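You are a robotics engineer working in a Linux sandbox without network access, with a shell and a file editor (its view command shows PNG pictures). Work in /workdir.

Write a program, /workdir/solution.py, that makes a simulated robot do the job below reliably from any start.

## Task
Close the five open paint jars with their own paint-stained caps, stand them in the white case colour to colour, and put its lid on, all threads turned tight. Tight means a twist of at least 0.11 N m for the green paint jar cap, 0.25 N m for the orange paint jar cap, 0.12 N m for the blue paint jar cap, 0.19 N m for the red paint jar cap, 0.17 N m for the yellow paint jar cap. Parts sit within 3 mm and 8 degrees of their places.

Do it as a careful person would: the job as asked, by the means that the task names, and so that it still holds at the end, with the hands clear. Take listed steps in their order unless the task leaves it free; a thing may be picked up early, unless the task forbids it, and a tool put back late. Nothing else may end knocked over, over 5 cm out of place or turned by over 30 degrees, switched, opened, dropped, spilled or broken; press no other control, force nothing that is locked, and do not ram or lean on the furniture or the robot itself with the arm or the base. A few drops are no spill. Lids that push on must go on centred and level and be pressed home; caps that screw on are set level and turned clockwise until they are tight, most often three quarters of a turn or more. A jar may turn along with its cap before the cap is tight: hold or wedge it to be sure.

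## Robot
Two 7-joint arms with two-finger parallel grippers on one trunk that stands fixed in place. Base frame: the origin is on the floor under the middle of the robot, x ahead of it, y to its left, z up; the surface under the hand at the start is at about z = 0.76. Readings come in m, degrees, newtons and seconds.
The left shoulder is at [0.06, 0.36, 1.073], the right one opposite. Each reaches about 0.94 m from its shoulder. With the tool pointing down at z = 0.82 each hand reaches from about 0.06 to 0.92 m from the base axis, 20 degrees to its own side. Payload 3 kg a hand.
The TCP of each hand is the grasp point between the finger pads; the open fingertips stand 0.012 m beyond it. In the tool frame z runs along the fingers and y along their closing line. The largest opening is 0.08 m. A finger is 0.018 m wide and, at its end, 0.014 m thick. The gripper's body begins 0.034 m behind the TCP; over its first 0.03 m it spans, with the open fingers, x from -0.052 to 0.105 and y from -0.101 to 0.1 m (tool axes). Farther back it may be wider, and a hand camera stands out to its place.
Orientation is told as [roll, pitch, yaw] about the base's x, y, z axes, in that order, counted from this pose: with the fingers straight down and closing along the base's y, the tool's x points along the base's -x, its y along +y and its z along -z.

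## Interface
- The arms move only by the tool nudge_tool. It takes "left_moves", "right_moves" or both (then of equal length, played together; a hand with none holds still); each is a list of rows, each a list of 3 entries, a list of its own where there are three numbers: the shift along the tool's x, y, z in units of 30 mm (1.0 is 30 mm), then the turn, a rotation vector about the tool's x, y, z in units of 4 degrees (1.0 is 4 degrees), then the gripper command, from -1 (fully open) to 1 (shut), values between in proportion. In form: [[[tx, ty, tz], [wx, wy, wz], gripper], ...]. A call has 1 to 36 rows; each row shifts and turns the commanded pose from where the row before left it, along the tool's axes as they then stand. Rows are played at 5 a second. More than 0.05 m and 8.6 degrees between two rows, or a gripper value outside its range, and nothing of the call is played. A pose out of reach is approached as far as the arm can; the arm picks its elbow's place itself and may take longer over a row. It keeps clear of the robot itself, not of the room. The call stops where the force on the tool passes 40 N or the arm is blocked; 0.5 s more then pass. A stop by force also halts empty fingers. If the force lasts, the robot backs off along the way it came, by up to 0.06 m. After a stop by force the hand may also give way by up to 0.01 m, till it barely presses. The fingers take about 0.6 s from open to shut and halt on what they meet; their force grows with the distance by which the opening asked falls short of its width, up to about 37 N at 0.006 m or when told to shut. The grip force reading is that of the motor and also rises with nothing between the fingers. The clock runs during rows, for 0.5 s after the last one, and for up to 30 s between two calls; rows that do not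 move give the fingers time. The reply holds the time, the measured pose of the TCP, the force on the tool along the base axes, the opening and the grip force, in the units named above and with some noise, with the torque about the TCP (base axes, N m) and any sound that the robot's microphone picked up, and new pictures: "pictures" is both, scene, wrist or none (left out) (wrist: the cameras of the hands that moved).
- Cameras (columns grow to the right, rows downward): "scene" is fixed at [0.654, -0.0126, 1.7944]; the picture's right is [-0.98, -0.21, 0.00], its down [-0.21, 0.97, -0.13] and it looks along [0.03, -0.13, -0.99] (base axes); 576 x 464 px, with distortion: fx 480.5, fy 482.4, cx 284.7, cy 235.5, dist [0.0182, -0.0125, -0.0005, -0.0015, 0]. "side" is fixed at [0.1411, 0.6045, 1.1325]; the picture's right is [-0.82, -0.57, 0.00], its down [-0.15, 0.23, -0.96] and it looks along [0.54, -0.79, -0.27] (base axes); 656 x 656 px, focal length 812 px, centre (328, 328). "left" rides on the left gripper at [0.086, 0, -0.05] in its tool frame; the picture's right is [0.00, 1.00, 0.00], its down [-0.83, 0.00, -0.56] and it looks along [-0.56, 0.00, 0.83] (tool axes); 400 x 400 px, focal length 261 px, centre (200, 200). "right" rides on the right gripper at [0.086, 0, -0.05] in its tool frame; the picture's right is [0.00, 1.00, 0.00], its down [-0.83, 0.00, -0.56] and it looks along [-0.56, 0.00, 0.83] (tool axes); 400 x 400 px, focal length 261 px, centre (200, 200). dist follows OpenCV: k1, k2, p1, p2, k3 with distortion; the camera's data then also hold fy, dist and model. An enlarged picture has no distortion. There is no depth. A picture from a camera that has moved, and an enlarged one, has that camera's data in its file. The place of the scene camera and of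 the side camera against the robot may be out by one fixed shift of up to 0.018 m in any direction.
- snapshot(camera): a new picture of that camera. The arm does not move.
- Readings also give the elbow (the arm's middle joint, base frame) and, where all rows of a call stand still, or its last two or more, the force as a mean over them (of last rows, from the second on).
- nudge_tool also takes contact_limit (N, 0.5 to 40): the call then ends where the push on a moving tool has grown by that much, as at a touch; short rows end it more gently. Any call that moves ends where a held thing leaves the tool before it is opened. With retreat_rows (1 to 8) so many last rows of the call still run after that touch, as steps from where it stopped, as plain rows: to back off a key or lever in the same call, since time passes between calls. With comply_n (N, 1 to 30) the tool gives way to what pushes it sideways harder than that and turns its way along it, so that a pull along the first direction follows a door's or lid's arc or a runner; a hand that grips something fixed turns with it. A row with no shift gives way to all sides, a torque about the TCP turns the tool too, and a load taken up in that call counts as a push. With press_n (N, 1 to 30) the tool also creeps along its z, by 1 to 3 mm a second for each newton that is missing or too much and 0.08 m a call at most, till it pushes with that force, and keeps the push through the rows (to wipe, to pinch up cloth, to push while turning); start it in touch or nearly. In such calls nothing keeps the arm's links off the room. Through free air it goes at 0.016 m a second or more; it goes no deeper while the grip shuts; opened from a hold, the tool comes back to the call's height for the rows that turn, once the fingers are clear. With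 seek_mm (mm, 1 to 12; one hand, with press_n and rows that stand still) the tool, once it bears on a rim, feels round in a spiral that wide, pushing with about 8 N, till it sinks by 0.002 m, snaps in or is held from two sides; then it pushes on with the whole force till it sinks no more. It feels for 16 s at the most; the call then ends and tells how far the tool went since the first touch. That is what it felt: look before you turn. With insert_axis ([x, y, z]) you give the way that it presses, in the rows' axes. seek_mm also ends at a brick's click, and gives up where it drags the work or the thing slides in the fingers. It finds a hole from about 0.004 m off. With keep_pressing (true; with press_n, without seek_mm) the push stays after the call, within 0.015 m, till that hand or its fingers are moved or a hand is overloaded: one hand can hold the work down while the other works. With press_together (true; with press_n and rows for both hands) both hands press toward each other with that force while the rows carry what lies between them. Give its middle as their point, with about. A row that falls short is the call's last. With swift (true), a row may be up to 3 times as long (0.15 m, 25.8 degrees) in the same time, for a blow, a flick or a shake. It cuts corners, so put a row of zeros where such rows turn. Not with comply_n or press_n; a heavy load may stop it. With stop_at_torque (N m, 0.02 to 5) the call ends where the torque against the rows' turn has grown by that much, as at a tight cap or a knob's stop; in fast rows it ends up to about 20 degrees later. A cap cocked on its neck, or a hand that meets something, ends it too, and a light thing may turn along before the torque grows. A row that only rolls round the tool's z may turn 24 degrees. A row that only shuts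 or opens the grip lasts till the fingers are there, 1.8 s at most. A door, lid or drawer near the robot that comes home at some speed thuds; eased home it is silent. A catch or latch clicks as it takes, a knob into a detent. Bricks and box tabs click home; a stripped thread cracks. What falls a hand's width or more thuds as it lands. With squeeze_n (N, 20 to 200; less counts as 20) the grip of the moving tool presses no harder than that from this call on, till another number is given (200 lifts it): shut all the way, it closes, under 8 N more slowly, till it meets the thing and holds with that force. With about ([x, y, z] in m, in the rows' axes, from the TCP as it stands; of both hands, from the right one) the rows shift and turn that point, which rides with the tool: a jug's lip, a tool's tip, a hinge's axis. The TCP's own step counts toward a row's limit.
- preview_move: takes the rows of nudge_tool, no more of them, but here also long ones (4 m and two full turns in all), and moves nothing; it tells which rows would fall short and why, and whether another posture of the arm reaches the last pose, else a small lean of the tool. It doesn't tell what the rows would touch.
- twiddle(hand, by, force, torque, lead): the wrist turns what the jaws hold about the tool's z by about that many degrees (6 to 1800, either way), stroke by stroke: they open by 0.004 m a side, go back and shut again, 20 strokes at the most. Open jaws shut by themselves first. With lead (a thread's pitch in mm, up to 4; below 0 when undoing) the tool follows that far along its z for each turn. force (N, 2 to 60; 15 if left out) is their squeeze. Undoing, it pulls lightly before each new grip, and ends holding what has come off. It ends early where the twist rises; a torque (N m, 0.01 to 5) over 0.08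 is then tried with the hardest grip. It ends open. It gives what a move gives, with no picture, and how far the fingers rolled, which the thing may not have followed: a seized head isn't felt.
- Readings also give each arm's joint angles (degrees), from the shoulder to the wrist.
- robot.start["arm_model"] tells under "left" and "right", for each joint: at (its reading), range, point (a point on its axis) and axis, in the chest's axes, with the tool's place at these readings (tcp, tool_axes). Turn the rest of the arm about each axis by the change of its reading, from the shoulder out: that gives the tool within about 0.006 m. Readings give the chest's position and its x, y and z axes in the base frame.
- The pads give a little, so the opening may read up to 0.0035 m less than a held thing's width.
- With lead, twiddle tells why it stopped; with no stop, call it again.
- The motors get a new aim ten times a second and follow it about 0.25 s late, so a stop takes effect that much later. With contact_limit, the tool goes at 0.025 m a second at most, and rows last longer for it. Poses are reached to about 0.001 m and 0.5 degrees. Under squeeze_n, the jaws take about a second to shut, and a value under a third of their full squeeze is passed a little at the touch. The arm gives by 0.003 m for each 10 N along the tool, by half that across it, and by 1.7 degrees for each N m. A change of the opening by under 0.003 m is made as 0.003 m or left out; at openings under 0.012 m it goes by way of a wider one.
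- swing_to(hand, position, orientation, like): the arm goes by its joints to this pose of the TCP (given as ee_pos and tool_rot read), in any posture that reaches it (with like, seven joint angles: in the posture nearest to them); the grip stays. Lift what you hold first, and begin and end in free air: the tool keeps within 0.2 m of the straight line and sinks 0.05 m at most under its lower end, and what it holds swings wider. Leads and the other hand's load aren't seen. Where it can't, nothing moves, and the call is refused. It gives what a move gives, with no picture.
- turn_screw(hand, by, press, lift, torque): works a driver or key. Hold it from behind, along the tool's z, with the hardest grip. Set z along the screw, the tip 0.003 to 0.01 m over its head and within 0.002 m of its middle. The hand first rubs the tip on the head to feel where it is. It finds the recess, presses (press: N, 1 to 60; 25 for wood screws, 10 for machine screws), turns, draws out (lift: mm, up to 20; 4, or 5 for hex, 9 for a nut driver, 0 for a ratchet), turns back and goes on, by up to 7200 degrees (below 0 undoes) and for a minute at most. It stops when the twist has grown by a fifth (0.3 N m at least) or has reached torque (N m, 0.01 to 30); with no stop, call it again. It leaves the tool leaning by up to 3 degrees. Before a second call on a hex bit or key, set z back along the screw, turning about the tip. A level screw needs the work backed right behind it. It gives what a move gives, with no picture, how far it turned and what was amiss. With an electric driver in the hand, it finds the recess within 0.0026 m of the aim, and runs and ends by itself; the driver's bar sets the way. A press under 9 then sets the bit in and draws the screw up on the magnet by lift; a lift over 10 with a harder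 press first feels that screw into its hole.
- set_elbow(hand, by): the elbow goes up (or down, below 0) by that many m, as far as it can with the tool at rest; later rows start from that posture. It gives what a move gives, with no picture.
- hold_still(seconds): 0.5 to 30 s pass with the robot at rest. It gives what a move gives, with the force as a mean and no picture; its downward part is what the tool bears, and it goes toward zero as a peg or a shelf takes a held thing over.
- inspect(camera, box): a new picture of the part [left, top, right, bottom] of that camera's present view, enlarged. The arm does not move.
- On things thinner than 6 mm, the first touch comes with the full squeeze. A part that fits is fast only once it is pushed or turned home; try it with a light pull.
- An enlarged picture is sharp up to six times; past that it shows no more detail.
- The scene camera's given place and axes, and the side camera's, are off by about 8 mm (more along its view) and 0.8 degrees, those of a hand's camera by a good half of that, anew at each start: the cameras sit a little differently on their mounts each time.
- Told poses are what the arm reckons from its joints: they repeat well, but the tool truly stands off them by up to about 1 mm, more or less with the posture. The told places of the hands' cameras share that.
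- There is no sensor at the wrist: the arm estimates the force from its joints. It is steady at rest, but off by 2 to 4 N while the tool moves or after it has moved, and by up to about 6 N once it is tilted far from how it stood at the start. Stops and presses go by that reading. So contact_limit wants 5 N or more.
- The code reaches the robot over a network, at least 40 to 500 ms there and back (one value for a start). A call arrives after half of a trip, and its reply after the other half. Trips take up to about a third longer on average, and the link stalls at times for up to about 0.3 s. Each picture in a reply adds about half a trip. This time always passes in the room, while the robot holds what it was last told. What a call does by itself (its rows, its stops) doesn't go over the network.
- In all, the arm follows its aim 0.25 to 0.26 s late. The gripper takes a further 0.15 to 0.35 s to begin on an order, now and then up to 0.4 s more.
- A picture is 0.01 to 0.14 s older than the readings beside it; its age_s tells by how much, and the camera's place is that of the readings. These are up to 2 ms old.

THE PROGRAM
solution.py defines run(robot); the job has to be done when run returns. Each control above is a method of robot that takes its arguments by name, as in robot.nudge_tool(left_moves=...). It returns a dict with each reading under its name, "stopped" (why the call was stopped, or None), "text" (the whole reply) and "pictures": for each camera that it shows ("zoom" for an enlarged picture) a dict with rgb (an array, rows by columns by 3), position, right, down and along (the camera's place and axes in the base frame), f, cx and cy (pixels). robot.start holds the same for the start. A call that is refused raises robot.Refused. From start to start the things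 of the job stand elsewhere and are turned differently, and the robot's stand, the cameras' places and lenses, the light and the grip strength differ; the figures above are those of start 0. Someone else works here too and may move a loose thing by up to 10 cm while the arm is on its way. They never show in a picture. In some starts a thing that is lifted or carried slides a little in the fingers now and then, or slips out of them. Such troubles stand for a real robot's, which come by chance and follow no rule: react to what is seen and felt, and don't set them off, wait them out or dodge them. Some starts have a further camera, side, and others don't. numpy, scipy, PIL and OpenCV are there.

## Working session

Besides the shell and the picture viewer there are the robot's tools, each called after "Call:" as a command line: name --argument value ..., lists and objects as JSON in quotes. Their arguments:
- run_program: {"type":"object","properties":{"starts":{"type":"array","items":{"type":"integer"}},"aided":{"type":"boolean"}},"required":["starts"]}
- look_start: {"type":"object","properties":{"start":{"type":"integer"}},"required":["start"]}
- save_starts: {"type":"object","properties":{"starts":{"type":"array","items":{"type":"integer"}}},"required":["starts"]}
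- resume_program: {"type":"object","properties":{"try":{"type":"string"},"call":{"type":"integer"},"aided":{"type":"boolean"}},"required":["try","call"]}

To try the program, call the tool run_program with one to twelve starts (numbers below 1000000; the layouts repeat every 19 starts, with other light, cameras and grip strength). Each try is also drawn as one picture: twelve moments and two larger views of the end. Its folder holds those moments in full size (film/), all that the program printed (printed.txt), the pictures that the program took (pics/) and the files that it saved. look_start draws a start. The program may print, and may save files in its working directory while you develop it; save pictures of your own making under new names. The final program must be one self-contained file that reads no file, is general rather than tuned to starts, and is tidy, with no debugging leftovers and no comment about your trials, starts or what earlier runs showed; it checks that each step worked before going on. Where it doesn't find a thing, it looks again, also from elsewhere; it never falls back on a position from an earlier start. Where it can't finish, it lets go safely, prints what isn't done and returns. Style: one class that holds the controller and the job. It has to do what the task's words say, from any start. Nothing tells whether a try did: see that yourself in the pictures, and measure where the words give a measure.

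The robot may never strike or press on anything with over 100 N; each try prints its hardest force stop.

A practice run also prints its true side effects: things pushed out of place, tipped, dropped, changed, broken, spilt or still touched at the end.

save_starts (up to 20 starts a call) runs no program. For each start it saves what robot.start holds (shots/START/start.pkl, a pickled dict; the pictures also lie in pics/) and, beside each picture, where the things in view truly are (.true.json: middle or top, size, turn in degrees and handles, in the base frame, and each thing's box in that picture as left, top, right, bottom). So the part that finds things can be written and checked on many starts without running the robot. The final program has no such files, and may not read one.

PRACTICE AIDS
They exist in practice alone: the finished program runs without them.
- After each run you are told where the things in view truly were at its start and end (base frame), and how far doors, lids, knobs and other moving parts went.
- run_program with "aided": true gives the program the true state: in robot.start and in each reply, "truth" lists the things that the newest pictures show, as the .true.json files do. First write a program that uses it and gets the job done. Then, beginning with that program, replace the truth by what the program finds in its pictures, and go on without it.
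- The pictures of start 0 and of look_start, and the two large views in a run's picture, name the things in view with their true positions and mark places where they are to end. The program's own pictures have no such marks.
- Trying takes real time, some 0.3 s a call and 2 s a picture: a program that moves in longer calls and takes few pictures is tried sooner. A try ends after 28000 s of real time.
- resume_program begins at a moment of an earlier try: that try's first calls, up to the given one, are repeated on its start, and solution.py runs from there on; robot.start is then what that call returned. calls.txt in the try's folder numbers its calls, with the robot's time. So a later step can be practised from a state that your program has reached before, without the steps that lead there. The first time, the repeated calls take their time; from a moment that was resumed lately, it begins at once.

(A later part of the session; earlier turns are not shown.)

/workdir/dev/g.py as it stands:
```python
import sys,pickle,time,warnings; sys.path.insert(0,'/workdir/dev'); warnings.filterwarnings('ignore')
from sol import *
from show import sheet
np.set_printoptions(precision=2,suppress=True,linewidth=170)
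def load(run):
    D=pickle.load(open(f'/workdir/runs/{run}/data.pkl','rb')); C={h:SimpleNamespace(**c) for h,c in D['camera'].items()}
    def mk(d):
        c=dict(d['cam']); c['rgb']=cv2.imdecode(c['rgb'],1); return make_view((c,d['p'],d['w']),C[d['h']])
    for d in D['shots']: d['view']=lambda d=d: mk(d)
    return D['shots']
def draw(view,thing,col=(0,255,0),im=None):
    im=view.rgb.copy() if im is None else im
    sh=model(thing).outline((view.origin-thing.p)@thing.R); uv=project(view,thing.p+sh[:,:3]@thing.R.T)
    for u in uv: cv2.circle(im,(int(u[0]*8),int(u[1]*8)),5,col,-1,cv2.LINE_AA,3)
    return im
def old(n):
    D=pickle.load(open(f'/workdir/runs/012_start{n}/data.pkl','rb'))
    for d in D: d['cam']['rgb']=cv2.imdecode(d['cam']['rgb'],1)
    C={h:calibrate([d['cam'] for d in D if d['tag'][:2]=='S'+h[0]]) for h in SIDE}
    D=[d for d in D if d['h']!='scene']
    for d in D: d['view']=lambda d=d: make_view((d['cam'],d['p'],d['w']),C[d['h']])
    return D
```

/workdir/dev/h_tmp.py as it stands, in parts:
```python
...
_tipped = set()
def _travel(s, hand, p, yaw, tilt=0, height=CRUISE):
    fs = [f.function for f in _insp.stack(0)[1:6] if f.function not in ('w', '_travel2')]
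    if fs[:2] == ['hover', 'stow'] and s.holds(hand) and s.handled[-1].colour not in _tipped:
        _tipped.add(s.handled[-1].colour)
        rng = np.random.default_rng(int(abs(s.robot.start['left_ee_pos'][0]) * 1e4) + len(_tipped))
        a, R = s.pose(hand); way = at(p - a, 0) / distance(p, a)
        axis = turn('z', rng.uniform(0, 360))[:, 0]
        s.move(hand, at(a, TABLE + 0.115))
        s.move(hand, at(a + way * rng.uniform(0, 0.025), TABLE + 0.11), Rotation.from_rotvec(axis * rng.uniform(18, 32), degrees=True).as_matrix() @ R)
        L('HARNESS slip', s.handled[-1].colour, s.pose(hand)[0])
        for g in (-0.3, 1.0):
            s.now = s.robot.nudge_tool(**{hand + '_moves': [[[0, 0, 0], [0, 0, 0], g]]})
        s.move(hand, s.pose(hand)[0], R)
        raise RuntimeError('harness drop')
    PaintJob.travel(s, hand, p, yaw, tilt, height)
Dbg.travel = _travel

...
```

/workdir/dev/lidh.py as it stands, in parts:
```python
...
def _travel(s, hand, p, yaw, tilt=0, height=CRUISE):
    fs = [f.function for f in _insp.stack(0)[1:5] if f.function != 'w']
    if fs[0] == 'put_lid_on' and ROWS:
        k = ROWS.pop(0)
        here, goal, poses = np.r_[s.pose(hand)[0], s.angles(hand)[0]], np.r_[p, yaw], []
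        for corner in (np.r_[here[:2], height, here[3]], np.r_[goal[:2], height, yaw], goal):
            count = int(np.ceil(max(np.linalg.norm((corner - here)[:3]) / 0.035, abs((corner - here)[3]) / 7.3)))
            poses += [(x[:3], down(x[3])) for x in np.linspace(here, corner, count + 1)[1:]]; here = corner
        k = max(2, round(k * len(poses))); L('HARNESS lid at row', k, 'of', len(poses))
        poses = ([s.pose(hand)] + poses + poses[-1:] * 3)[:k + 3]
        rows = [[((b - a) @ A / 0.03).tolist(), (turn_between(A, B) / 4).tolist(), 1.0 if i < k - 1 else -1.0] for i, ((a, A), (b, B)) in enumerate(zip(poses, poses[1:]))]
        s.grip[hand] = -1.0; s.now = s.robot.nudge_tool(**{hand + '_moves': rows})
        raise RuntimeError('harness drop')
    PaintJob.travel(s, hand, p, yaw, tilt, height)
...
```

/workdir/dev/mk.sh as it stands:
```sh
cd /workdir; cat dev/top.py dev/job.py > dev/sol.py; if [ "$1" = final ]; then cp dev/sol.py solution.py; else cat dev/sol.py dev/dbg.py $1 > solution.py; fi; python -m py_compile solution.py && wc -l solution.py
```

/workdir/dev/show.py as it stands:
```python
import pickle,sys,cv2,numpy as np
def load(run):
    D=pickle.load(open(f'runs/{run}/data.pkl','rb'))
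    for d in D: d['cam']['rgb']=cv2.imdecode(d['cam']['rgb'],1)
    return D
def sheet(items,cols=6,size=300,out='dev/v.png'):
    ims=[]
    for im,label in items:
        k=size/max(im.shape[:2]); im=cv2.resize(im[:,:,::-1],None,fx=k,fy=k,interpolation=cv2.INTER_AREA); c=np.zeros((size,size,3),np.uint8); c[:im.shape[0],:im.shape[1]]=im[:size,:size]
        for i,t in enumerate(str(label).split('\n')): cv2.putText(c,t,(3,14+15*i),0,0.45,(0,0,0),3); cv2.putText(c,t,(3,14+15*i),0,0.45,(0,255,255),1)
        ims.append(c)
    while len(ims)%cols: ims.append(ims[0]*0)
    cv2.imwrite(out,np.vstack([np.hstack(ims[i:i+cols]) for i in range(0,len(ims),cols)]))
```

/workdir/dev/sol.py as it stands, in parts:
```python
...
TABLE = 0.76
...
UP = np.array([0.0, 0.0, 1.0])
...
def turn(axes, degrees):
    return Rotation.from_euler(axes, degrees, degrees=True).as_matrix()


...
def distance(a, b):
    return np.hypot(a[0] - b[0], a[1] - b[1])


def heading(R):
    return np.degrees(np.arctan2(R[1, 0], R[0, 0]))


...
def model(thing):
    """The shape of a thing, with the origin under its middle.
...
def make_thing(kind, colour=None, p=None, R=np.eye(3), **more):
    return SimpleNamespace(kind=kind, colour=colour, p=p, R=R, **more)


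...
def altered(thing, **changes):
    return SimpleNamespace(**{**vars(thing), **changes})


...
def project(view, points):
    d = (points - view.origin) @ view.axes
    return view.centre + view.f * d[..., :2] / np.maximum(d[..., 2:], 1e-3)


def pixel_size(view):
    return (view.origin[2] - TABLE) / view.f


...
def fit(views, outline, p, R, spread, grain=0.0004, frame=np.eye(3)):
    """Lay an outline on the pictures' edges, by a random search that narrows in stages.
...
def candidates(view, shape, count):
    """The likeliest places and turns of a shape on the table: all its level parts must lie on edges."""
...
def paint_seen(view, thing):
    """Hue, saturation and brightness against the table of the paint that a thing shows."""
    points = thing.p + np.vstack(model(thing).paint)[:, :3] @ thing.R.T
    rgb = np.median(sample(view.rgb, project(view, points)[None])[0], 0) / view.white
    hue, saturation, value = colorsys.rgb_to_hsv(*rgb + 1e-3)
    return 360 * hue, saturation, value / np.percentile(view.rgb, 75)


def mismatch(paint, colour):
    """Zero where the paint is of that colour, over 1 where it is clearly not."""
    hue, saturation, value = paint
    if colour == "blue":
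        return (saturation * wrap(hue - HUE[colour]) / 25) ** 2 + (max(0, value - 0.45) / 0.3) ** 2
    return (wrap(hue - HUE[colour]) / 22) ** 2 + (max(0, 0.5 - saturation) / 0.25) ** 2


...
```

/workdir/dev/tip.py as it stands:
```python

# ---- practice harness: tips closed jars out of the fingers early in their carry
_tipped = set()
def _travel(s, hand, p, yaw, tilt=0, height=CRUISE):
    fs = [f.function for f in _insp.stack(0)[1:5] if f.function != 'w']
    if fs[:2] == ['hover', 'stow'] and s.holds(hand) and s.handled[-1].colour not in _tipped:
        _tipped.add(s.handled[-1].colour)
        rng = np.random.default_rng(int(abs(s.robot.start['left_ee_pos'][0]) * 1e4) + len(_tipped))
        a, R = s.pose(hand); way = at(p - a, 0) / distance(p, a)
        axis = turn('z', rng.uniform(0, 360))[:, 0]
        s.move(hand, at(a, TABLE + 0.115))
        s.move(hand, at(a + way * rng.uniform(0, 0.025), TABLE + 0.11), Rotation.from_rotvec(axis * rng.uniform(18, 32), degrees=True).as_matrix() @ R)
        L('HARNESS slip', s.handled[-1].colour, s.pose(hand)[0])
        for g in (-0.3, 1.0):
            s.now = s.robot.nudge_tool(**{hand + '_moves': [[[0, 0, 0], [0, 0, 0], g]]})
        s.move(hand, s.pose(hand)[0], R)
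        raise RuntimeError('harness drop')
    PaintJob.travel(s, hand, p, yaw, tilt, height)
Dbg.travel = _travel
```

```bash
cd /workdir/runs/030_start123; grep -E "HARNESS|TOP|MISHAP|SEARCH|feel set_down|clasp|check_lid|TURN_LID" log.txt | cut -c1-150
```

```text
1404.7   clasp left 0.054 0.0532 20.1
1404.7 HARNESS lid at row 10 of 11
1407.9 MISHAP 19 harness drop ['put_lid_on', '_travel'] [48.3, 55.2, -0.1, 64.7, -0.2, 60.0, -61.9] [-6.2, -25.7, 6.7, 159.4, 3.5, 46.4, -72.8]
1415.5 SEARCH call 21  case [ 0.5739 -0.2126] 70 ['case'] [-6.1, -25.7, 6.7, 159.4, 3.5, 46.4, -72.8]
1440.7   TOP 0.0644 [ 0.5733 -0.2138] 69 truth [[0.58, -0.224, 0.799], -111.0, 7, [0.772, 0.826]]
1448.6   clasp left 0.054 0.0528 20.0
1454.7   feel set_down<recover_lid<_ left short 14.7 [0.5525 0.0098 0.8057] True
1457.3 SEARCH call 40  lid [0.553  0.0103] 90 ['lid'] [-7.2, -25.7, 7.7, 159.3, 4.6, 46.3, -73.4]
1504.3   clasp left 0.054 0.0532 20.0
1504.3 HARNESS lid at row 4 of 11
1507.1 MISHAP 64 harness drop ['put_lid_on', '_travel'] [49.2, 35.9, -8.3, 98.3, 6.5, 46.1, -60.1] [-7.7, -25.8, 8.1, 159.4, 4.8, 46.4, -73.5]
1512.1 SEARCH call 66  case [ 0.5752 -0.2129] 70 ['case'] [-7.7, -25.8, 8.1, 159.4, 4.8, 46.4, -73.5]
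1538.0   TOP 0.0460 [ 0.573  -0.2144] 69 truth [[0.552, -0.044, 0.785], -96.0, 7, [0.76, 0.81]]
1538.0 SEARCH call 76  lid [ 0.573  -0.2144] 69 ['lid'] [-10.0, -26.0, 10.7, 159.3, 6.0, 46.7, -74.7]
1568.9   TOP 0.0487 [ 0.55   -0.0435] 84 truth [[0.552, -0.044, 0.785], -96.0, 7, [0.76, 0.81]]
1576.8   clasp left 0.054 0.0541 19.3
1583.1   feel set_down<recover_lid<_ left short 11.0 [0.5533 0.0104 0.802 ] True
1585.7 SEARCH call 97  lid [0.553  0.0103] 90 ['lid'] [-11.0, -26.0, 11.8, 159.4, 7.2, 46.4, -75.6]
1632.7   clasp left 0.054 0.0532 20.1
1632.7 HARNESS lid at row 8 of 11
1635.5 MISHAP 121 harness drop ['put_lid_on', '_travel'] [53.6, 55.5, -9.0, 63.3, 8.3, 61.8, -65.7] [-12.1, -26.1, 13.0, 159.2, 7.5, 46.6, -75.8]
1641.6 SEARCH call 123  case [ 0.5753 -0.2125] 70 ['case'] [-12.1, -26.0, 12.9, 159.1, 7.5, 46.6, -75.8]
1666.9   TOP 0.0461 [ 0.5738 -0.2142] 69 truth [[0.443, -0.136, 0.783], -95.0, 177, [0.76, 0.806]]
1666.9 SEARCH call 133  lid [ 0.5738 -0.2142] 69 ['lid'] [-13.6, -26.3, 14.5, 159.1, 8.8, 47.0, -76.6]
1698.3   TOP 0.0283 [ 0.4413 -0.1383] 85 truth [[0.443, -0.136, 0.783], -95.0, 177, [0.76, 0.806]]
1698.3 TURN_LID_OVER call 144  lid [0.553  0.0103] 90 [-14.3, -26.5, 15.2, 159.5, 9.6, 46.4, -77.2]
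1723.7   clasp right 0.054 0.0532 20.0
1743.3   clasp left 0.05300000000000008 0.0528 19.4
1758.8   feel set_down<hand_over<tur left short 6.8 [0.5529 0.0105 0.8068] True
1800.9   clasp left 0.054 0.0532 20.1
1800.9 HARNESS lid at row 9 of 11
1804.0 MISHAP 196 harness drop ['put_lid_on', '_travel'] [47.1, 55.7, 1.9, 63.8, -2.2, 60.5, -61.1] [0.5, -25.6, -0.6, 159.6, -0.4, 46.0, -69.7]
1810.0 SEARCH call 198  case [ 0.5753 -0.2132] 70 ['case'] [0.6, -25.6, -0.6, 159.5, -0.4, 46.0, -69.7]
1835.4   TOP 0.0459 [ 0.5737 -0.2142] 68 truth [[0.461, -0.117, 0.782], 53.0, 180, [0.76, 0.804]]
1835.4 SEARCH call 208  lid [ 0.5737 -0.2142] 68 ['lid'] [0.4, -25.7, -0.5, 159.4, -0.3, 46.2, -69.8]
1865.8   TOP 0.0290 [ 0.4597 -0.1185] 52 truth [[0.461, -0.117, 0.782], 53.0, 180, [0.76, 0.804]]
1865.8 TURN_LID_OVER call 218  lid [0.553  0.0103] 90 [0.3, -25.5, -0.4, 159.2, 0.0, 46.5, -69.7]
1889.9   clasp right 0.054 0.0532 19.9
1908.8   clasp left 0.05300000000000008 0.0528 19.3
1923.3   feel set_down<hand_over<tur left short 7.6 [0.554  0.0104 0.8075] True
1963.0   clasp left 0.054 0.0532 20.6
1963.0 HARNESS lid at row 6 of 11
1965.5 MISHAP 265 harness drop ['put_lid_on', '_travel'] [45.8, 43.6, -0.9, 84.0, 0.8, 52.5, -60.3] [0.7, -25.7, -0.9, 159.7, -0.3, 45.8, -69.8]
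1970.8 SEARCH call 267  case [ 0.5751 -0.2137] 69 ['case'] [0.7, -25.7, -0.9, 159.7, -0.3, 45.8, -69.8]
1996.7   TOP 0.0463 [ 0.5734 -0.2141] 68 truth [[0.502, -0.07, 0.782], -118.0, 180, [0.76, 0.804]]
1996.7 SEARCH call 277  lid [ 0.5734 -0.2141] 68 ['lid'] [0.7, -25.6, -0.9, 159.5, -0.4, 46.1, -70.0]
2029.8   TOP 0.0286 [ 0.5015 -0.0727] 61 truth [[0.502, -0.07, 0.782], -118.0, 180, [0.76, 0.804]]
2029.8 TURN_LID_OVER call 289  lid [0.553  0.0103] 90 [0.7, -25.3, -0.9, 159.2, -0.3, 46.4, -70.1]
2054.1   clasp right 0.054 0.0532 20.0
2074.6   clasp left 0.05300000000000008 0.0528 19.7
2089.1   feel set_down<hand_over<tur left short 8.0 [0.5539 0.0099 0.8079] True
2129.9   clasp left 0.054 0.0532 20.4
2129.9 HARNESS lid at row 11 of 11
2133.3 MISHAP 339 harness drop ['put_lid_on', '_travel'] [47.5, 56.2, 1.1, 63.0, -1.5, 61.0, -62.0] [0.4, -25.5, -0.4, 159.4, -0.3, 46.2, -69.7]
2139.4 SEARCH call 341  case [ 0.5754 -0.2132] 69 ['case'] [0.4, -25.5, -0.4, 159.4, -0.3, 46.2, -69.7]
2164.4   TOP 0.0504 [ 0.5739 -0.215 ] 69 truth [[0.574, -0.213, 0.788], 69.0, 0, [0.766, 0.81]]
2172.6   clasp left 0.054 0.0532 20.6
2180.0   feel set_down<recover_lid<_ left short 6.7 [0.5539 0.0099 0.7976] True
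2182.6 SEARCH call 360  lid [0.553  0.0103] 90 ['lid'] [0.3, -25.4, -0.4, 159.2, -0.5, 46.4, -69.5]
2229.6   clasp left 0.054 0.0532 21.0
2260.8   fit check_lid moved [ 0.1 -0.9 -0. ] turn [-0.   0.4  0.5] sup 0.46
```

```bash
cd /workdir/dev && (cat tip.py; sed -e 's/def _travel/def _travel2/; s/PaintJob.travel(s, hand, p, yaw, tilt, height)/_travel(s, hand, p, yaw, tilt, height)/; s/Dbg.travel = _travel/Dbg.travel = _travel2/' lidh.py; echo 'ROWS = [0.65, 0.9, 0.8]') > h_tmp.py && sed -i "s/_insp.stack(0)\[1:5\] if f.function != 'w'\]/_insp.stack(0)[1:6] if f.function not in ('w', '_travel2')]/" h_tmp.py && sh mk.sh dev/h_tmp.py && grep -n "_travel" h_tmp.py
```

```text
1580 solution.py
4:def _travel(s, hand, p, yaw, tilt=0, height=CRUISE):
5:    fs = [f.function for f in _insp.stack(0)[1:6] if f.function not in ('w', '_travel2')]
19:Dbg.travel = _travel
22:def _travel2(s, hand, p, yaw, tilt=0, height=CRUISE):
23:    fs = [f.function for f in _insp.stack(0)[1:6] if f.function not in ('w', '_travel2')]
35:    _travel(s, hand, p, yaw, tilt, height)
36:Dbg.travel = _travel2
```

Call:
run_program --starts '[117,130,133,129]' --aided true

```text
start 117: the program ran to its end; ended at 1824 s after 1055 calls; force stops 0; side effects: none; picture: runs/031_start117/film.png
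truly, at the start (base frame, m): paint case middle [0.47, -0.033, 0.769], turned -83.0 degrees; red paint jar middle [0.565, 0.014, 0.779], turned -90.0 degrees; orange paint jar middle [0.565, -0.122, 0.779], turned -90.0 degrees; yellow paint jar middle [0.565, 0.082, 0.779], turned -90.0 degrees; green paint jar middle [0.565, 0.15, 0.779], turned -90.0 degrees; blue paint jar middle [0.567, -0.074, 0.779], turned -84.0 degrees; paint case lid middle [0.46, 0.206, 0.782], turned -61.0 degrees; red paint jar cap middle [0.758, -0.252, 0.766], turned -90.0 degrees; orange paint jar cap middle [0.784, -0.202, 0.766], turned -90.0 degrees; yellow paint jar cap middle [0.758, -0.185, 0.766], turned -90.0 degrees; green paint jar cap middle [0.788, -0.233, 0.766], turned -90.0 degrees; blue paint jar cap middle [0.833, -0.206, 0.766], turned -84.0 degrees; glue gun trigger middle [0.601, -0.282, 0.78], slid to -0.0 (shut 0.0, open 0.014); glue gun middle [0.616, -0.266, 0.782], turned 7.0 degrees; glue gun stand middle [0.68, -0.285, 0.79], turned to 0.0 degrees (shut 0.0, open 80.0); clay saucer middle [0.701, -0.306, 0.767], turned -90.0 degrees
truly, at the end (base frame, m): paint case middle [0.469, -0.034, 0.769], turned -83.0 degrees; red paint jar middle [0.46, 0.041, 0.783], turned -150.0 degrees; orange paint jar middle [0.464, 0.003, 0.783], turned 47.0 degrees; yellow paint jar middle [0.469, -0.033, 0.783], turned 86.0 degrees; green paint jar middle [0.473, -0.073, 0.783], turned 98.0 degrees; blue paint jar middle [0.478, -0.109, 0.783], turned 136.0 degrees; paint case lid middle [0.469, -0.034, 0.788], turned 97.0 degrees; red paint jar cap middle [0.46, 0.041, 0.799], turned 78.0 degrees; orange paint jar cap middle [0.464, 0.003, 0.799], turned -91.0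 degrees; yellow paint jar cap middle [0.469, -0.033, 0.799], turned 18.0 degrees; green paint jar cap middle [0.473, -0.073, 0.799], turned -18.0 degrees; blue paint jar cap middle [0.478, -0.109, 0.799], turned 43.0 degrees; sponge middle [0.51, 0.39, 0.776]; glue gun middle [0.616, -0.266, 0.782], turned 7.0 degrees; rear axle middle [0.558, -0.477, 0.772], turned to 0.0 degrees (shut 0.0, open 360.0); glue gun trigger middle [0.601, -0.282, 0.78], slid to -0.0 (shut 0.0, open 0.014)
truly, parts that move: glue gun trigger slides from 0 (shut) to 14 (open) mm: -0 at the start, -0 to -0 on the way, -0 at the end; glue gun stand turns from 0 (shut) to 80 (open) degrees: 0 at the start, 0 to 0 on the way, 0 at the end; rear axle turns from 0 (shut) to 360 (open) degrees: 0 at the start, 0 to 0 on the way, 0 at the end; steel box lid turns from 0 (shut) to 105 (open) degrees: -0 at the start, -0 to -0 on the way, -0 at the end
854 s: harness drop
1005 s: harness drop
1082 s: harness drop
1234 s: harness drop
1321 s: harness drop
1456 s: harness drop
1609 s: harness drop
1686 s: harness drop
Done: the jars are closed tight, in the case and under the lid.

start 130: the program ran to its end; ended at 1985 s after 1217 calls; force stops 0; side effects: none; picture: runs/031_start130/film.png
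truly, at the start (base frame, m): paint case middle [0.508, -0.031, 0.769], turned -105.0 degrees; red paint jar middle [0.615, 0.014, 0.779], turned -90.0 degrees; orange paint jar middle [0.615, -0.122, 0.779], turned -90.0 degrees; yellow paint jar middle [0.615, 0.082, 0.779], turned -90.0 degrees; green paint jar middle [0.615, 0.15, 0.779], turned -90.0 degrees; blue paint jar middle [0.615, -0.054, 0.779], turned -90.0 degrees; paint case lid middle [0.622, 0.256, 0.782], turned -180.0 degrees; red paint jar cap middle [0.808, -0.252, 0.766], turned -90.0 degrees; orange paint jar cap middle [0.834, -0.202, 0.766], turned -90.0 degrees; yellow paint jar cap middle [0.808, -0.185, 0.766], turned -90.0 degrees; green paint jar cap middle [0.838, -0.233, 0.766], turned -90.0 degrees; blue paint jar cap middle [0.865, -0.214, 0.766], turned -90.0 degrees; sponge middle [0.56, 0.39, 0.776]; clay pot middle [0.64, -0.65, 0.794], turned -90.0 degrees; wooden plaque middle [0.68, 0.395, 0.766], turned -86.0 degrees; glue gun cord middle [0.618, -0.55, 0.766]
truly, at the end (base frame, m): paint case middle [0.452, 0.027, 0.769], turned -104.0 degrees; red paint jar middle [0.469, 0.102, 0.783], turned 30.0 degrees; orange paint jar middle [0.46, 0.065, 0.783], turned 7.0 degrees; yellow paint jar middle [0.451, 0.028, 0.783], turned 132.0 degrees; green paint jar middle [0.442, -0.009, 0.783], turned -154.0 degrees; blue paint jar middle [0.643, -0.091, 0.775], turned 40.0 degrees; paint case lid middle [0.622, 0.256, 0.782], turned -180.0 degrees; red paint jar cap middle [0.469, 0.102, 0.799], turned -100.0 degrees; orange paint jar cap middle [0.46, 0.065, 0.799], turned -79.0 degrees; yellow paint jar cap middle [0.451, 0.028, 0.799], turned 36.0 degrees; green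 paint jar cap middle [0.442, -0.009, 0.799], turned 79.0 degrees; blue paint jar cap middle [0.653, -0.103, 0.776], turned 34.0 degrees; sponge middle [0.56, 0.39, 0.776]; rear axle middle [0.608, -0.477, 0.772], turned to 0.0 degrees (shut 0.0, open 360.0); glue gun middle [0.666, -0.266, 0.782], turned 7.0 degrees; glue gun trigger middle [0.651, -0.282, 0.78], slid to -0.0 (shut 0.0, open 0.014)
truly, parts that move: rear axle turns from 0 (shut) to 360 (open) degrees: 0 at the start, 0 to 0 on the way, 0 at the end; glue gun trigger slides from 0 (shut) to 14 (open) mm: -0 at the start, -0 to -0 on the way, -0 at the end; glue gun stand turns from 0 (shut) to 80 (open) degrees: 0 at the start, 0 to 0 on the way, 0 at the end; steel box lid turns from 0 (shut) to 105 (open) degrees: -0 at the start, -0 to -0 on the way, -0 at the end
820 s: harness drop
872 s: the red well is not where it was
961 s: harness drop
1036 s: the left hand was stopped: stopped (left hand): the held thing left the tool; the commanded pose is now the measured one
1151 s: harness drop
SOUND 1229.6 heard: thud
1230 s: the left hand was stopped: stopped (left hand): the held thing left the tool; the commanded pose is now the measured one
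1264 s: the right hand was stopped: stopped in row 4 (right hand): the held thing left the tool; the commanded pose is now the measured one
1416 s: harness drop
1577 s: harness drop
1707 s: the blue closed jar is not to be seen
1720 s: the blue closed jar is not where it was
1838 s: the blue closed jar is not to be seen
1851 s: the blue closed jar is not where it was
1977 s: the blue closed jar is not to be seen
Not done: the blue jar is not in the case; the lid is not on.

start 133: the program ran to its end; ended at 2008 s after 1059 calls; force stops 0; side effects: none; picture: runs/031_start133/film.png
truly, at the start (base frame, m): paint case middle [0.572, -0.085, 0.769], turned -98.0 degrees; red paint jar middle [0.665, -0.086, 0.779], turned -90.0 degrees; orange paint jar middle [0.665, -0.222, 0.779], turned -90.0 degrees; yellow paint jar middle [0.665, -0.018, 0.779], turned -90.0 degrees; green paint jar middle [0.665, 0.05, 0.779], turned -90.0 degrees; blue paint jar middle [0.665, -0.154, 0.779], turned -90.0 degrees; paint case lid middle [0.676, 0.177, 0.782], turned -179.0 degrees; red paint jar cap middle [0.858, -0.352, 0.766], turned -90.0 degrees; orange paint jar cap middle [0.884, -0.302, 0.766], turned -90.0 degrees; yellow paint jar cap middle [0.858, -0.285, 0.766], turned -90.0 degrees; green paint jar cap middle [0.888, -0.333, 0.766], turned -90.0 degrees; blue paint jar cap middle [0.915, -0.314, 0.766], turned -90.0 degrees; sponge middle [0.61, 0.29, 0.776]; wooden plaque middle [0.73, 0.295, 0.766], turned -86.0 degrees; glue gun trigger middle [0.701, -0.382, 0.78], slid to -0.0 (shut 0.0, open 0.014); glue gun middle [0.717, -0.366, 0.782], turned 7.0 degrees
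truly, at the end (base frame, m): paint case middle [0.57, -0.086, 0.769], turned -98.0 degrees; red paint jar middle [0.58, -0.01, 0.783], turned 39.0 degrees; orange paint jar middle [0.574, -0.048, 0.783], turned 72.0 degrees; yellow paint jar middle [0.57, -0.087, 0.783], turned -14.0 degrees; green paint jar middle [0.565, -0.124, 0.783], turned 76.0 degrees; blue paint jar middle [0.558, -0.161, 0.783], turned -91.0 degrees; paint case lid middle [0.57, -0.086, 0.788], turned -98.0 degrees; red paint jar cap middle [0.58, -0.01, 0.799], turned 5.0 degrees; orange paint jar cap middle [0.574, -0.048, 0.799], turned -25.0 degrees; yellow paint jar cap middle [0.57, -0.087, 0.799], turned -115.0 degrees; green paint jar cap middle [0.565, -0.124, 0.799], turned 40.0 degrees; blue paint jar cap middle [0.558, -0.161, 0.799], turned -143.0 degrees; sponge middle [0.61, 0.29, 0.776]; sanding block middle [0.615, 0.47, 0.775], turned -96.0 degrees; glue gun middle [0.717, -0.366, 0.782], turned 7.0 degrees; glue gun trigger middle [0.701, -0.382, 0.78], slid to -0.0 (shut 0.0, open 0.014)
truly, parts that move: glue gun trigger slides from 0 (shut) to 14 (open) mm: -0 at the start, -0 to -0 on the way, -0 at the end; glue gun stand turns from 0 (shut) to 80 (open) degrees: 0 at the start, 0 to 0 on the way, 0 at the end; steel box lid turns from 0 (shut) to 105 (open) degrees: -0 at the start, -0 to -0 on the way, -0 at the end; rear axle turns from 0 (shut) to 360 (open) degrees: 0 at the start, 0 to 0 on the way, 0 at the end
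536 s: the fingers met something beside the green cap, mouth up
882 s: harness drop
964 s: harness drop
1048 s: harness drop
1133 s: harness drop
1273 s: harness drop
1424 s: harness drop
1576 s: the fingers met something beside the lid
1723 s: harness drop
1823 s: harness drop
Done: the jars are closed tight, in the case and under the lid.

start 129: the program ran to its end; ended at 2176 s after 1113 calls; force stops 0; side effects: none; picture: runs/031_start129/film.png
truly, at the start (base frame, m): paint case middle [0.462, -0.072, 0.769], turned -118.0 degrees; red paint jar middle [0.565, -0.036, 0.779], turned -90.0 degrees; orange paint jar middle [0.565, -0.172, 0.779], turned -90.0 degrees; yellow paint jar middle [0.565, 0.032, 0.779], turned -90.0 degrees; green paint jar middle [0.565, 0.1, 0.779], turned -90.0 degrees; blue paint jar middle [0.565, -0.104, 0.779], turned -90.0 degrees; paint case lid middle [0.56, 0.195, 0.782], turned -179.0 degrees; red paint jar cap middle [0.758, -0.302, 0.766], turned -90.0 degrees; orange paint jar cap middle [0.784, -0.252, 0.766], turned -90.0 degrees; yellow paint jar cap middle [0.758, -0.235, 0.766], turned -90.0 degrees; green paint jar cap middle [0.788, -0.283, 0.766], turned -90.0 degrees; blue paint jar cap middle [0.815, -0.264, 0.766], turned -90.0 degrees; sponge middle [0.51, 0.34, 0.776]; wooden plaque middle [0.63, 0.345, 0.766], turned -86.0 degrees; mixing cup middle [0.76, 0.29, 0.776], turned -90.0 degrees; toy wheel middle [0.762, -0.054, 0.808], turned -80.0 degrees
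truly, at the end (base frame, m): paint case middle [0.462, -0.073, 0.769], turned -118.0 degrees; red paint jar middle [0.499, -0.007, 0.783], turned -128.0 degrees; orange paint jar middle [0.48, -0.039, 0.783], turned 75.0 degrees; yellow paint jar middle [0.461, -0.073, 0.783], turned -45.0 degrees; green paint jar middle [0.444, -0.105, 0.783], turned -17.0 degrees; blue paint jar middle [0.425, -0.14, 0.783], turned 79.0 degrees; paint case lid middle [0.462, -0.073, 0.788], turned -119.0 degrees; red paint jar cap middle [0.499, -0.007, 0.799], turned 95.0 degrees; orange paint jar cap middle [0.48, -0.039, 0.799], turned -14.0 degrees; yellow paint jar cap middle [0.461, -0.073, 0.799], turned -157.0 degrees; green paint jar cap middle [0.444, -0.105, 0.799], turned -144.0 degrees; blue paint jar cap middle [0.425, -0.14, 0.799], turned -74.0 degrees; sponge middle [0.51, 0.34, 0.776]; glue gun middle [0.616, -0.316, 0.782], turned 7.0 degrees; glue gun trigger middle [0.601, -0.332, 0.78], slid to -0.0 (shut 0.0, open 0.014); sanding block middle [0.515, 0.52, 0.775], turned -96.0 degrees
truly, parts that move: glue gun trigger slides from 0 (shut) to 14 (open) mm: -0 at the start, -0 to -0 on the way, -0 at the end; rear axle turns from 0 (shut) to 360 (open) degrees: 0 at the start, 0 to 0 on the way, 0 at the end; glue gun stand turns from 0 (shut) to 80 (open) degrees: 0 at the start, 0 to 0 on the way, 0 at the end; steel box lid turns from 0 (shut) to 105 (open) degrees: -0 at the start, -0 to -0 on the way, -0 at the end
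941 s: harness drop
1104 s: harness drop
1278 s: harness drop
1440 s: harness drop
1580 s: harness drop
1738 s: harness drop
1891 s: harness drop
1991 s: harness drop
Done: the jars are closed tight, in the case and under the lid.
```

```bash
cd /workdir/runs; sed -n '/HARNESS slip blue/,$p' 031_start130/log.txt | cut -c1-170 | head -34; echo; grep -B7 -A1 "STOP.*left the tool" 031_start130/log.txt | cut -c1-170; echo; grep -B6 -A12 "MISHAP.*green cap" 031_start133/log.txt | cut -c1-170;  grep -B12 -A12 "MISHAP.*beside the lid" 031_start133/log.txt | cut -c1-170
```

```text
1572.6 HARNESS slip blue [ 0.6087 -0.0532  0.8705]
1576.8 MISHAP 908 harness drop ['stow', 'hover', '_travel2', '_travel'] [-5.1, -25.8, 5.6, 159.5, 2.9, 46.1, -2.4] [16.7, 29.6, 13.3, 109.5, -10.0, 42.0, -54.5]
1581.0 SEARCH call 910  case [0.4517 0.0293] 76 ['case'] [-0.9, -25.5, 1.1, 159.3, 0.5, 46.2, -70.4]
1590.5 READ_CASE call 915 [-1.4, -25.7, 1.5, 159.6, 0.8, 45.8, -70.4]
1595.4 SEARCH call 919 blue closed jar [ 0.6164 -0.0532] 0 ['closed jar', 'lying jar'] [12.9, 22.0, 28.4, 115.6, 7.2, 56.8, 50.4]
1598.9   scan right [ 0.6164 -0.0532] zooms 0 []
1605.3   scan right [ 0.6164 -0.0532] zooms 1 []
1612.4   scan right [ 0.75 -0.11] zooms 2 [('lying ja', [0.597, -0.237], 0.43, 43)]
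1619.8   scan right [ 0.47 -0.11] zooms 0 []
1629.8   scan left [0.75 0.17] zooms 1 []
1636.7   scan left [0.47 0.17] zooms 0 []
1646.0   scan right [ 0.75 -0.39] zooms 2 []
1654.9   scan right [ 0.47 -0.39] zooms 0 []
1662.0   scan right [ 0.57 -0.01] zooms 0 []
1668.0   scan right [ 0.85 -0.01] zooms 1 []
1676.0   scan right [ 0.57 -0.29] zooms 3 [('lying ja', [0.596, -0.238], 0.4, 41), ('lying ja', [0.594, -0.233], 0.41, 42)]
1686.3   scan left [0.57 0.27] zooms 0 []
1696.7   scan right [ 0.85 -0.29] zooms 0 []
1707.1   scan left [0.85 0.27] zooms 0 []
1707.1 MISHAP 1012 the blue closed jar is not to be seen ['refind', 'search'] [-2.8, 29.3, 4.8, 85.3, -3.1, 65.8, -37.3] [-7.1, -25.8, 7.7, 159.3, 4.3, 46.5, -73.0]
1707.1 STOW call 1012 blue closed jar [ 0.6164 -0.0532] 0 [-7.1, -25.8, 7.7, 159.3, 4.3, 46.5, -73.0]
1716.9   measure blue closed jar [ 0.6164 -0.0532] 0 [0. 0. 0.] [0.01, -0.0] UNSEEN
1719.8   measure blue closed jar [ 0.6164 -0.0532] 0 [0. 0. 0.] [0.05, 0.34] UNSEEN
1719.8 MISHAP 1018 the blue closed jar is not where it was ['stow', 'take', 'hover'] [-2.7, 29.1, 4.8, 85.7, -3.1, 65.4, -37.1] [31.1, 45.9, 11.4, 78.4, -33.4, 82.7, -37.
1727.8 SEARCH call 1022 blue closed jar [ 0.6164 -0.0532] 0 ['closed jar', 'lying jar'] [4.7, -25.4, -4.9, 159.2, -3.1, 46.3, -67.7]
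1731.8   scan right [ 0.6164 -0.0532] zooms 0 []
1738.5   scan right [ 0.6164 -0.0532] zooms 1 []
1745.9   scan right [ 0.75 -0.11] zooms 2 [('lying ja', [0.597, -0.237], 0.41, 44)]
1754.6   scan right [ 0.47 -0.11] zooms 0 []
1764.6   scan left [0.75 0.17] zooms 1 []
1771.7   scan left [0.47 0.17] zooms 0 []
1781.0   scan right [ 0.75 -0.39] zooms 2 [('lying ja', [0.713, -0.303], 0.42, 42)]
1788.8   scan right [ 0.47 -0.39] zooms 0 []
1795.1   scan right [ 0.57 -0.01] zooms 0 []

 993.8 STOW call 583 orange lying jar [ 0.5272 -0.1158] -133 [-1.9, -25.4, 1.9, 159.3, 1.2, 46.0, -71.2]
 993.8 STAND_UP call 583 orange lying jar [ 0.5272 -0.1158] -133 [-1.9, -25.4, 1.9, 159.3, 1.2, 46.0, -71.2]
1001.4   measure orange lying jar [ 0.529  -0.1157] -133 [1.8 0.1 0. ] [0.74, 0.46, 0.74, 0.17, 0.16] 
1006.8   feel take<stand_up<set_upri right short 0.5 [ 0.5337 -0.1104  0.7754] False
1008.5   clasp right 0.030000000000000002 0.0284 30.7
1023.8   feel hand_over<stand_up<set left short 1.3 [0.3895 0.006  0.9152] False
1025.4   clasp left 0.03 0.0287 18.2
1031.0 STOP 602 try_swing<swing<swing_upright<hand_over<stand_up<set_upright<stow<stow stopped (left hand): the held thing left the tool; the commanded pose is now the me
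1035.7 MISHAP 602 the left hand was stopped: stopped (left hand): the held thing left the tool; the commanded pose is now the measured one ['stow', 'set_upright', 'stand_
--
1192.4 STOW call 693 yellow lying jar [0.5417 0.099 ] 155 [-9.7, -25.6, 10.6, 159.0, 5.8, 46.7, -74.4]
1192.4 STAND_UP call 693 yellow lying jar [0.5417 0.099 ] 155 [-9.7, -25.6, 10.6, 159.0, 5.8, 46.7, -74.4]
1198.5   measure yellow lying jar [0.5423 0.0992] 155 [0.6 0.3 0. ] [0.77, 0.77, 0.47, 0.34, 0.18] 
1203.8   feel take<stand_up<set_upri right short 0.8 [0.5479 0.0964 0.7748] False
1205.5   clasp right 0.03 0.0287 31.5
1218.5   feel hand_over<stand_up<set left short 0.7 [0.3893 0.0049 0.9148] False
1220.1   clasp left 0.03 0.0287 18.4
1224.8 STOP 711 try_swing<swing<swing_upright<hand_over<stand_up<set_upright<stow<stow stopped (left hand): the held thing left the tool; the commanded pose is now the me
1224.8 SOUND 711 try_swing<swing<swing_upright<hand_over<stand_up<set_upright<stow<stow heard: thud
--
1234.6 SEARCH call 714 yellow closed jar [ 0.35  -0.025] 0 ['closed jar', 'lying jar'] [-0.2, -25.5, 0.2, 159.1, 0.0, 46.8, -70.2]
1238.6   scan right [ 0.35  -0.025] zooms 1 [('closed j', [0.385, -0.015], 0.65, None)]
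1245.5   measure yellow closed jar [ 0.3846 -0.0178] 0 [-0.7 -2.9  0. ] [0.77, 0.77, 0.22, 0.35, 0.18] 
1251.4 STOW call 726 yellow closed jar [ 0.3846 -0.0178] 0 [-0.4, -25.5, 0.4, 159.4, 0.0, 46.1, -70.0]
1257.1   measure yellow closed jar [ 0.3847 -0.019 ] 0 [ 0.1 -1.2  0. ] [0.8, 0.8, 0.26] 
1261.4   feel take<stow<stow_jars right short 0.4 [ 0.3847 -0.0194  0.7999] False
1262.9   clasp right 0.03 0.029 31.4
1262.9 STOP 735 travel<_travel<_travel2<hover<stow<stow_jars stopped in row 4 (right hand): the held thing left the tool; the commanded pose is now the measured one
1264.1 MISHAP 735 the right hand was stopped: stopped in row 4 (right hand): the held thing left the tool; the commanded pose is now the measured one ['stow', 'hover', '_

 525.7   fit study moved [-0.4 -1.1  0. ] turn [0. 0. 0.] sup 0.72
 525.7 plan ('green', 180, 35) fixed 0.2 caps 1.1 [('green', 'up', [0.889, -0.333]), ('blue', 'up', [0.914, -0.314])]
 525.7 MAKE_ROOM call 295 green open jar [0.6646 0.052 ] 0 [-0.6, 54.4, 5.3, 57.8, -7.6, 58.5, -164.2]
 525.7 TURN_OVER call 295 green cap, mouth up [ 0.8889 -0.3326] 0 180 35 [-0.6, 54.4, 5.3, 57.8, -7.6, 58.5, -164.2]
 530.8   measure green cap, mouth up [ 0.8899 -0.3325] 0 [1.  0.2 0. ] [0.87, 0.87, 0.89] 
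 536.0   feel take<turn_over<close_j right short 3.5 [ 0.8898 -0.3322  0.7802] False
 536.0 MISHAP 300 the fingers met something beside the green cap, mouth up ['close_jar', 'turn_over', 'take'] [-0.1, -25.6, 0.1, 159.4, 0.1, 46.3, 0.1] [-1.6, 65.6, 3.5, 
 541.8 SEARCH call 302 green cap, mouth up [ 0.8899 -0.3325] 0 ['cap, mouth up', 'cap'] [24.8, -27.7, -26.3, 158.7, -15.8, 47.9, -58.3]
 546.3   scan right [ 0.8899 -0.3325] zooms 1 [('cap, mou', [0.89, -0.33], 0.71, 105)]
 551.7   measure green cap, mouth up [ 0.8903 -0.3311] 0 [ 0.  -0.8  0. ] [0.74, 0.74, 0.68, 0.46, 0.32] 
 574.6   fit study moved [-1.7 -1.5  0. ] turn [0. 0. 0.] sup 0.77
 574.6   fit study moved [ 0.7 -0.   0. ] turn [0. 0. 0.] sup 0.74
 574.6 plan ('blue', 170, 40) fixed 3.7 caps 0.1 [('green', 'up', [0.889, -0.333]), ('blue', 'up', [0.915, -0.314])]
 574.6 MAKE_ROOM call 327 blue open jar [ 0.6645 -0.1518] 0 [-1.5, 54.6, 7.0, 57.5, -8.8, 58.6, -163.9]
 574.6 TURN_OVER call 327 blue cap, mouth up [ 0.9149 -0.314 ] 0 170 40 [-1.5, 54.6, 7.0, 57.5, -8.8, 58.6, -163.9]
 579.9   measure blue cap, mouth up [ 0.9159 -0.3139] 0 [1.1 0.1 0. ] [0.86, 0.86] 
 585.1   feel take<turn_over<close_j right short 1.2 [ 0.9142 -0.3136  0.7783] False
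 586.6   clasp right 0.033 0.0315 21.3
 602.6   fit measure_aloft moved [ 2.2 -1.6  1.4] turn [-0.3 -0.  -0.5] sup 0.76
1504.8   fit measure_box moved [-0.3  1.1  0. ] turn [0.  0.  0.2] sup 0.67
1509.3   feel take_lid<turn_lid_over right short 0.9 [0.5611 0.0871 0.7962] False
1511.8   clasp right 0.054 0.0533 17.0
1529.1   feel hand_over<turn_lid_ove left short 0.3 [0.4299 0.0088 0.9802] False
1531.0   clasp left 0.05300000000000006 0.0526 20.9
1544.7   feel set_down<hand_over<tur left short 6.2 [0.6766 0.1753 0.8062] True
1553.4 PUT_LID_ON call 840 [0.5, -25.5, -0.7, 159.4, -0.3, 46.2, -69.7]
1558.4   fit measure_box moved [-0.2 -0.3  0. ] turn [0.  0.  0.3] sup 0.37
1563.8   fit measure_box moved [1.1 0.1 0. ] turn [0.  0.  0.7] sup 0.41
1567.1   fit measure_box moved [-0.1 -5.3  0. ] turn [ 0.   0.  -0.2] sup 0.47
1572.3   fit measure_box moved [ 1.4 -0.1  0. ] turn [ 0.   0.  -0.1] sup 0.51
1575.9   feel take_lid<put_lid_on<_c left short 18.8 [0.6761 0.1759 0.8158] True
1575.9 MISHAP 855 the fingers met something beside the lid ['put_lid_on', 'take_lid'] [-9.9, 41.2, 28.3, 104.5, -28.1, 41.2, -144.1] [0.6, -25.5, -0.7, 159.4, -0.3, 46.2,
1583.3 SEARCH call 857  case [ 0.5713 -0.0856] 81 ['case'] [0.6, -25.5, -0.7, 159.4, -0.3, 46.2, -69.7]
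1592.3 RECOVER_LID call 862  lid [0.6768 0.1755] 1 [0.4, -25.5, -0.3, 159.3, -0.7, 46.3, -69.2]
1606.9   feel feel_top<_top<recover_ left short 17.8 [ 0.5715 -0.0841  0.8178] True
1607.9   TOP 0.0458 [ 0.5704 -0.0846] 81 truth [[0.755, 0.135, 0.782], 2.0, 0, [0.76, 0.804]]
1607.9 SEARCH call 867  lid [ 0.5704 -0.0846] 81 ['lid'] [0.5, -25.5, -0.3, 159.3, -0.7, 46.2, -69.2]
1687.8   feel feel_top<_top<recover_ left short 16.2 [0.752  0.1347 0.8161] True
1688.9   TOP 0.0442 [0.7529 0.1356] 2 truth [[0.755, 0.135, 0.782], 2.0, 0, [0.76, 0.804]]
1688.9 PUT_LID_ON call 906 [-18.0, -26.9, 19.2, 159.2, 11.3, 47.1, -78.2]
1696.5   fit measure_box moved [-0.5 -0.5  0. ] turn [0.  0.  0.1] sup 0.40
1702.4   fit measure_box moved [1.3 0.2 0. ] turn [0.  0.  0.5] sup 0.43
1706.5   fit measure_box moved [0.  0.3 0. ] turn [ 0.   0.  -0.1] sup 0.47
1712.0   fit measure_box moved [1.  0.3 0. ] turn [ 0.   0.  -0.1] sup 0.50
```

```bash
cd /workdir/dev && cat > m2.py <<'EOF'
from g import *
S=load('031_start130')
tr=np.array([0.6455,-0.094,TABLE]); out=[]
R=turn('z',np.degrees(np.arctan2(-0.012,0.010)))
t=make_thing('lying jar','blue',tr,R)
for d in S:
    if d['tag'].startswith('shoot') or True:
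        if 'scan' in d['tag'] and 1595<d['t']<1670:
            v=d['view'](); uv=project(v,tr+0.015*UP)
            if (uv>25).all() and (uv<375).all():
                p,R2,s=fit([v],model(t).outline,t.p,t.R,[0.003,0.003,0,0,0,8],max(0.0004,1.3*pixel_size(v)))
                t2=altered(t,p=p,R=R2); pa=paint_seen(v,t2); c=candidates(v,model(t),8)
                k=[(i,round(heading(R2.T@Rc))) for i,(pc,Rc) in enumerate(c) if distance(pc,p)<0.008]
                print(round(d['t'],1),'px %.2f'%(pixel_size(v)*1000),'sup %.2f'%s,p[:2].round(3),round(heading(R2)),np.round(pa,2),'mm %.1f'%mismatch(pa,'blue'),'cands',len(c),k)
                u=uv.astype(int); h=int(0.04/pixel_size(v)); im=cv2.copyMakeBorder(v.rgb,h,h,h,h,0)[u[1]:u[1]+2*h,u[0]:u[0]+2*h]
                out.append((cv2.resize(im,(300,300),interpolation=cv2.INTER_CUBIC),'%.0f %.2f'%(d['t'],s)))
sheet(out[:12],6,260,'v.png')
EOF
python m2.py
```

```text
1598.9 px 0.50 sup 0.50 [ 0.65 -0.09] -50 [243.22   0.33   0.24] mm 0.0 cands 6 []
1605.3 px 0.53 sup 0.41 [ 0.64 -0.09] -51 [240.71   0.33   0.21] mm 0.0 cands 6 [(2, 93), (4, 3)]
1605.3 px 0.52 sup 0.40 [ 0.64 -0.09] -50 [243.04   0.36   0.23] mm 0.0 cands 8 [(1, 92), (4, 2), (5, 2)]
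1605.3 px 0.24 sup 0.43 [ 0.64 -0.09] -50 [249.39   0.36   0.25] mm 0.0 cands 5 [(1, 92), (4, 2)]
1612.4 px 0.52 sup 0.48 [ 0.65 -0.09] -49 [241.61   0.45   0.23] mm 0.0 cands 5 []
1612.4 px 0.52 sup 0.43 [ 0.65 -0.09] -49 [243.72   0.32   0.26] mm 0.0 cands 8 [(0, 85), (3, 1)]
1612.4 px 0.23 sup 0.49 [ 0.65 -0.09] -50 [247.69   0.34   0.27] mm 0.0 cands 5 [(1, 92), (2, 92), (4, 2)]
1662.0 px 0.51 sup 0.47 [ 0.64 -0.09] -50 [247.42   0.36   0.22] mm 0.0 cands 7 [(2, -94)]
```

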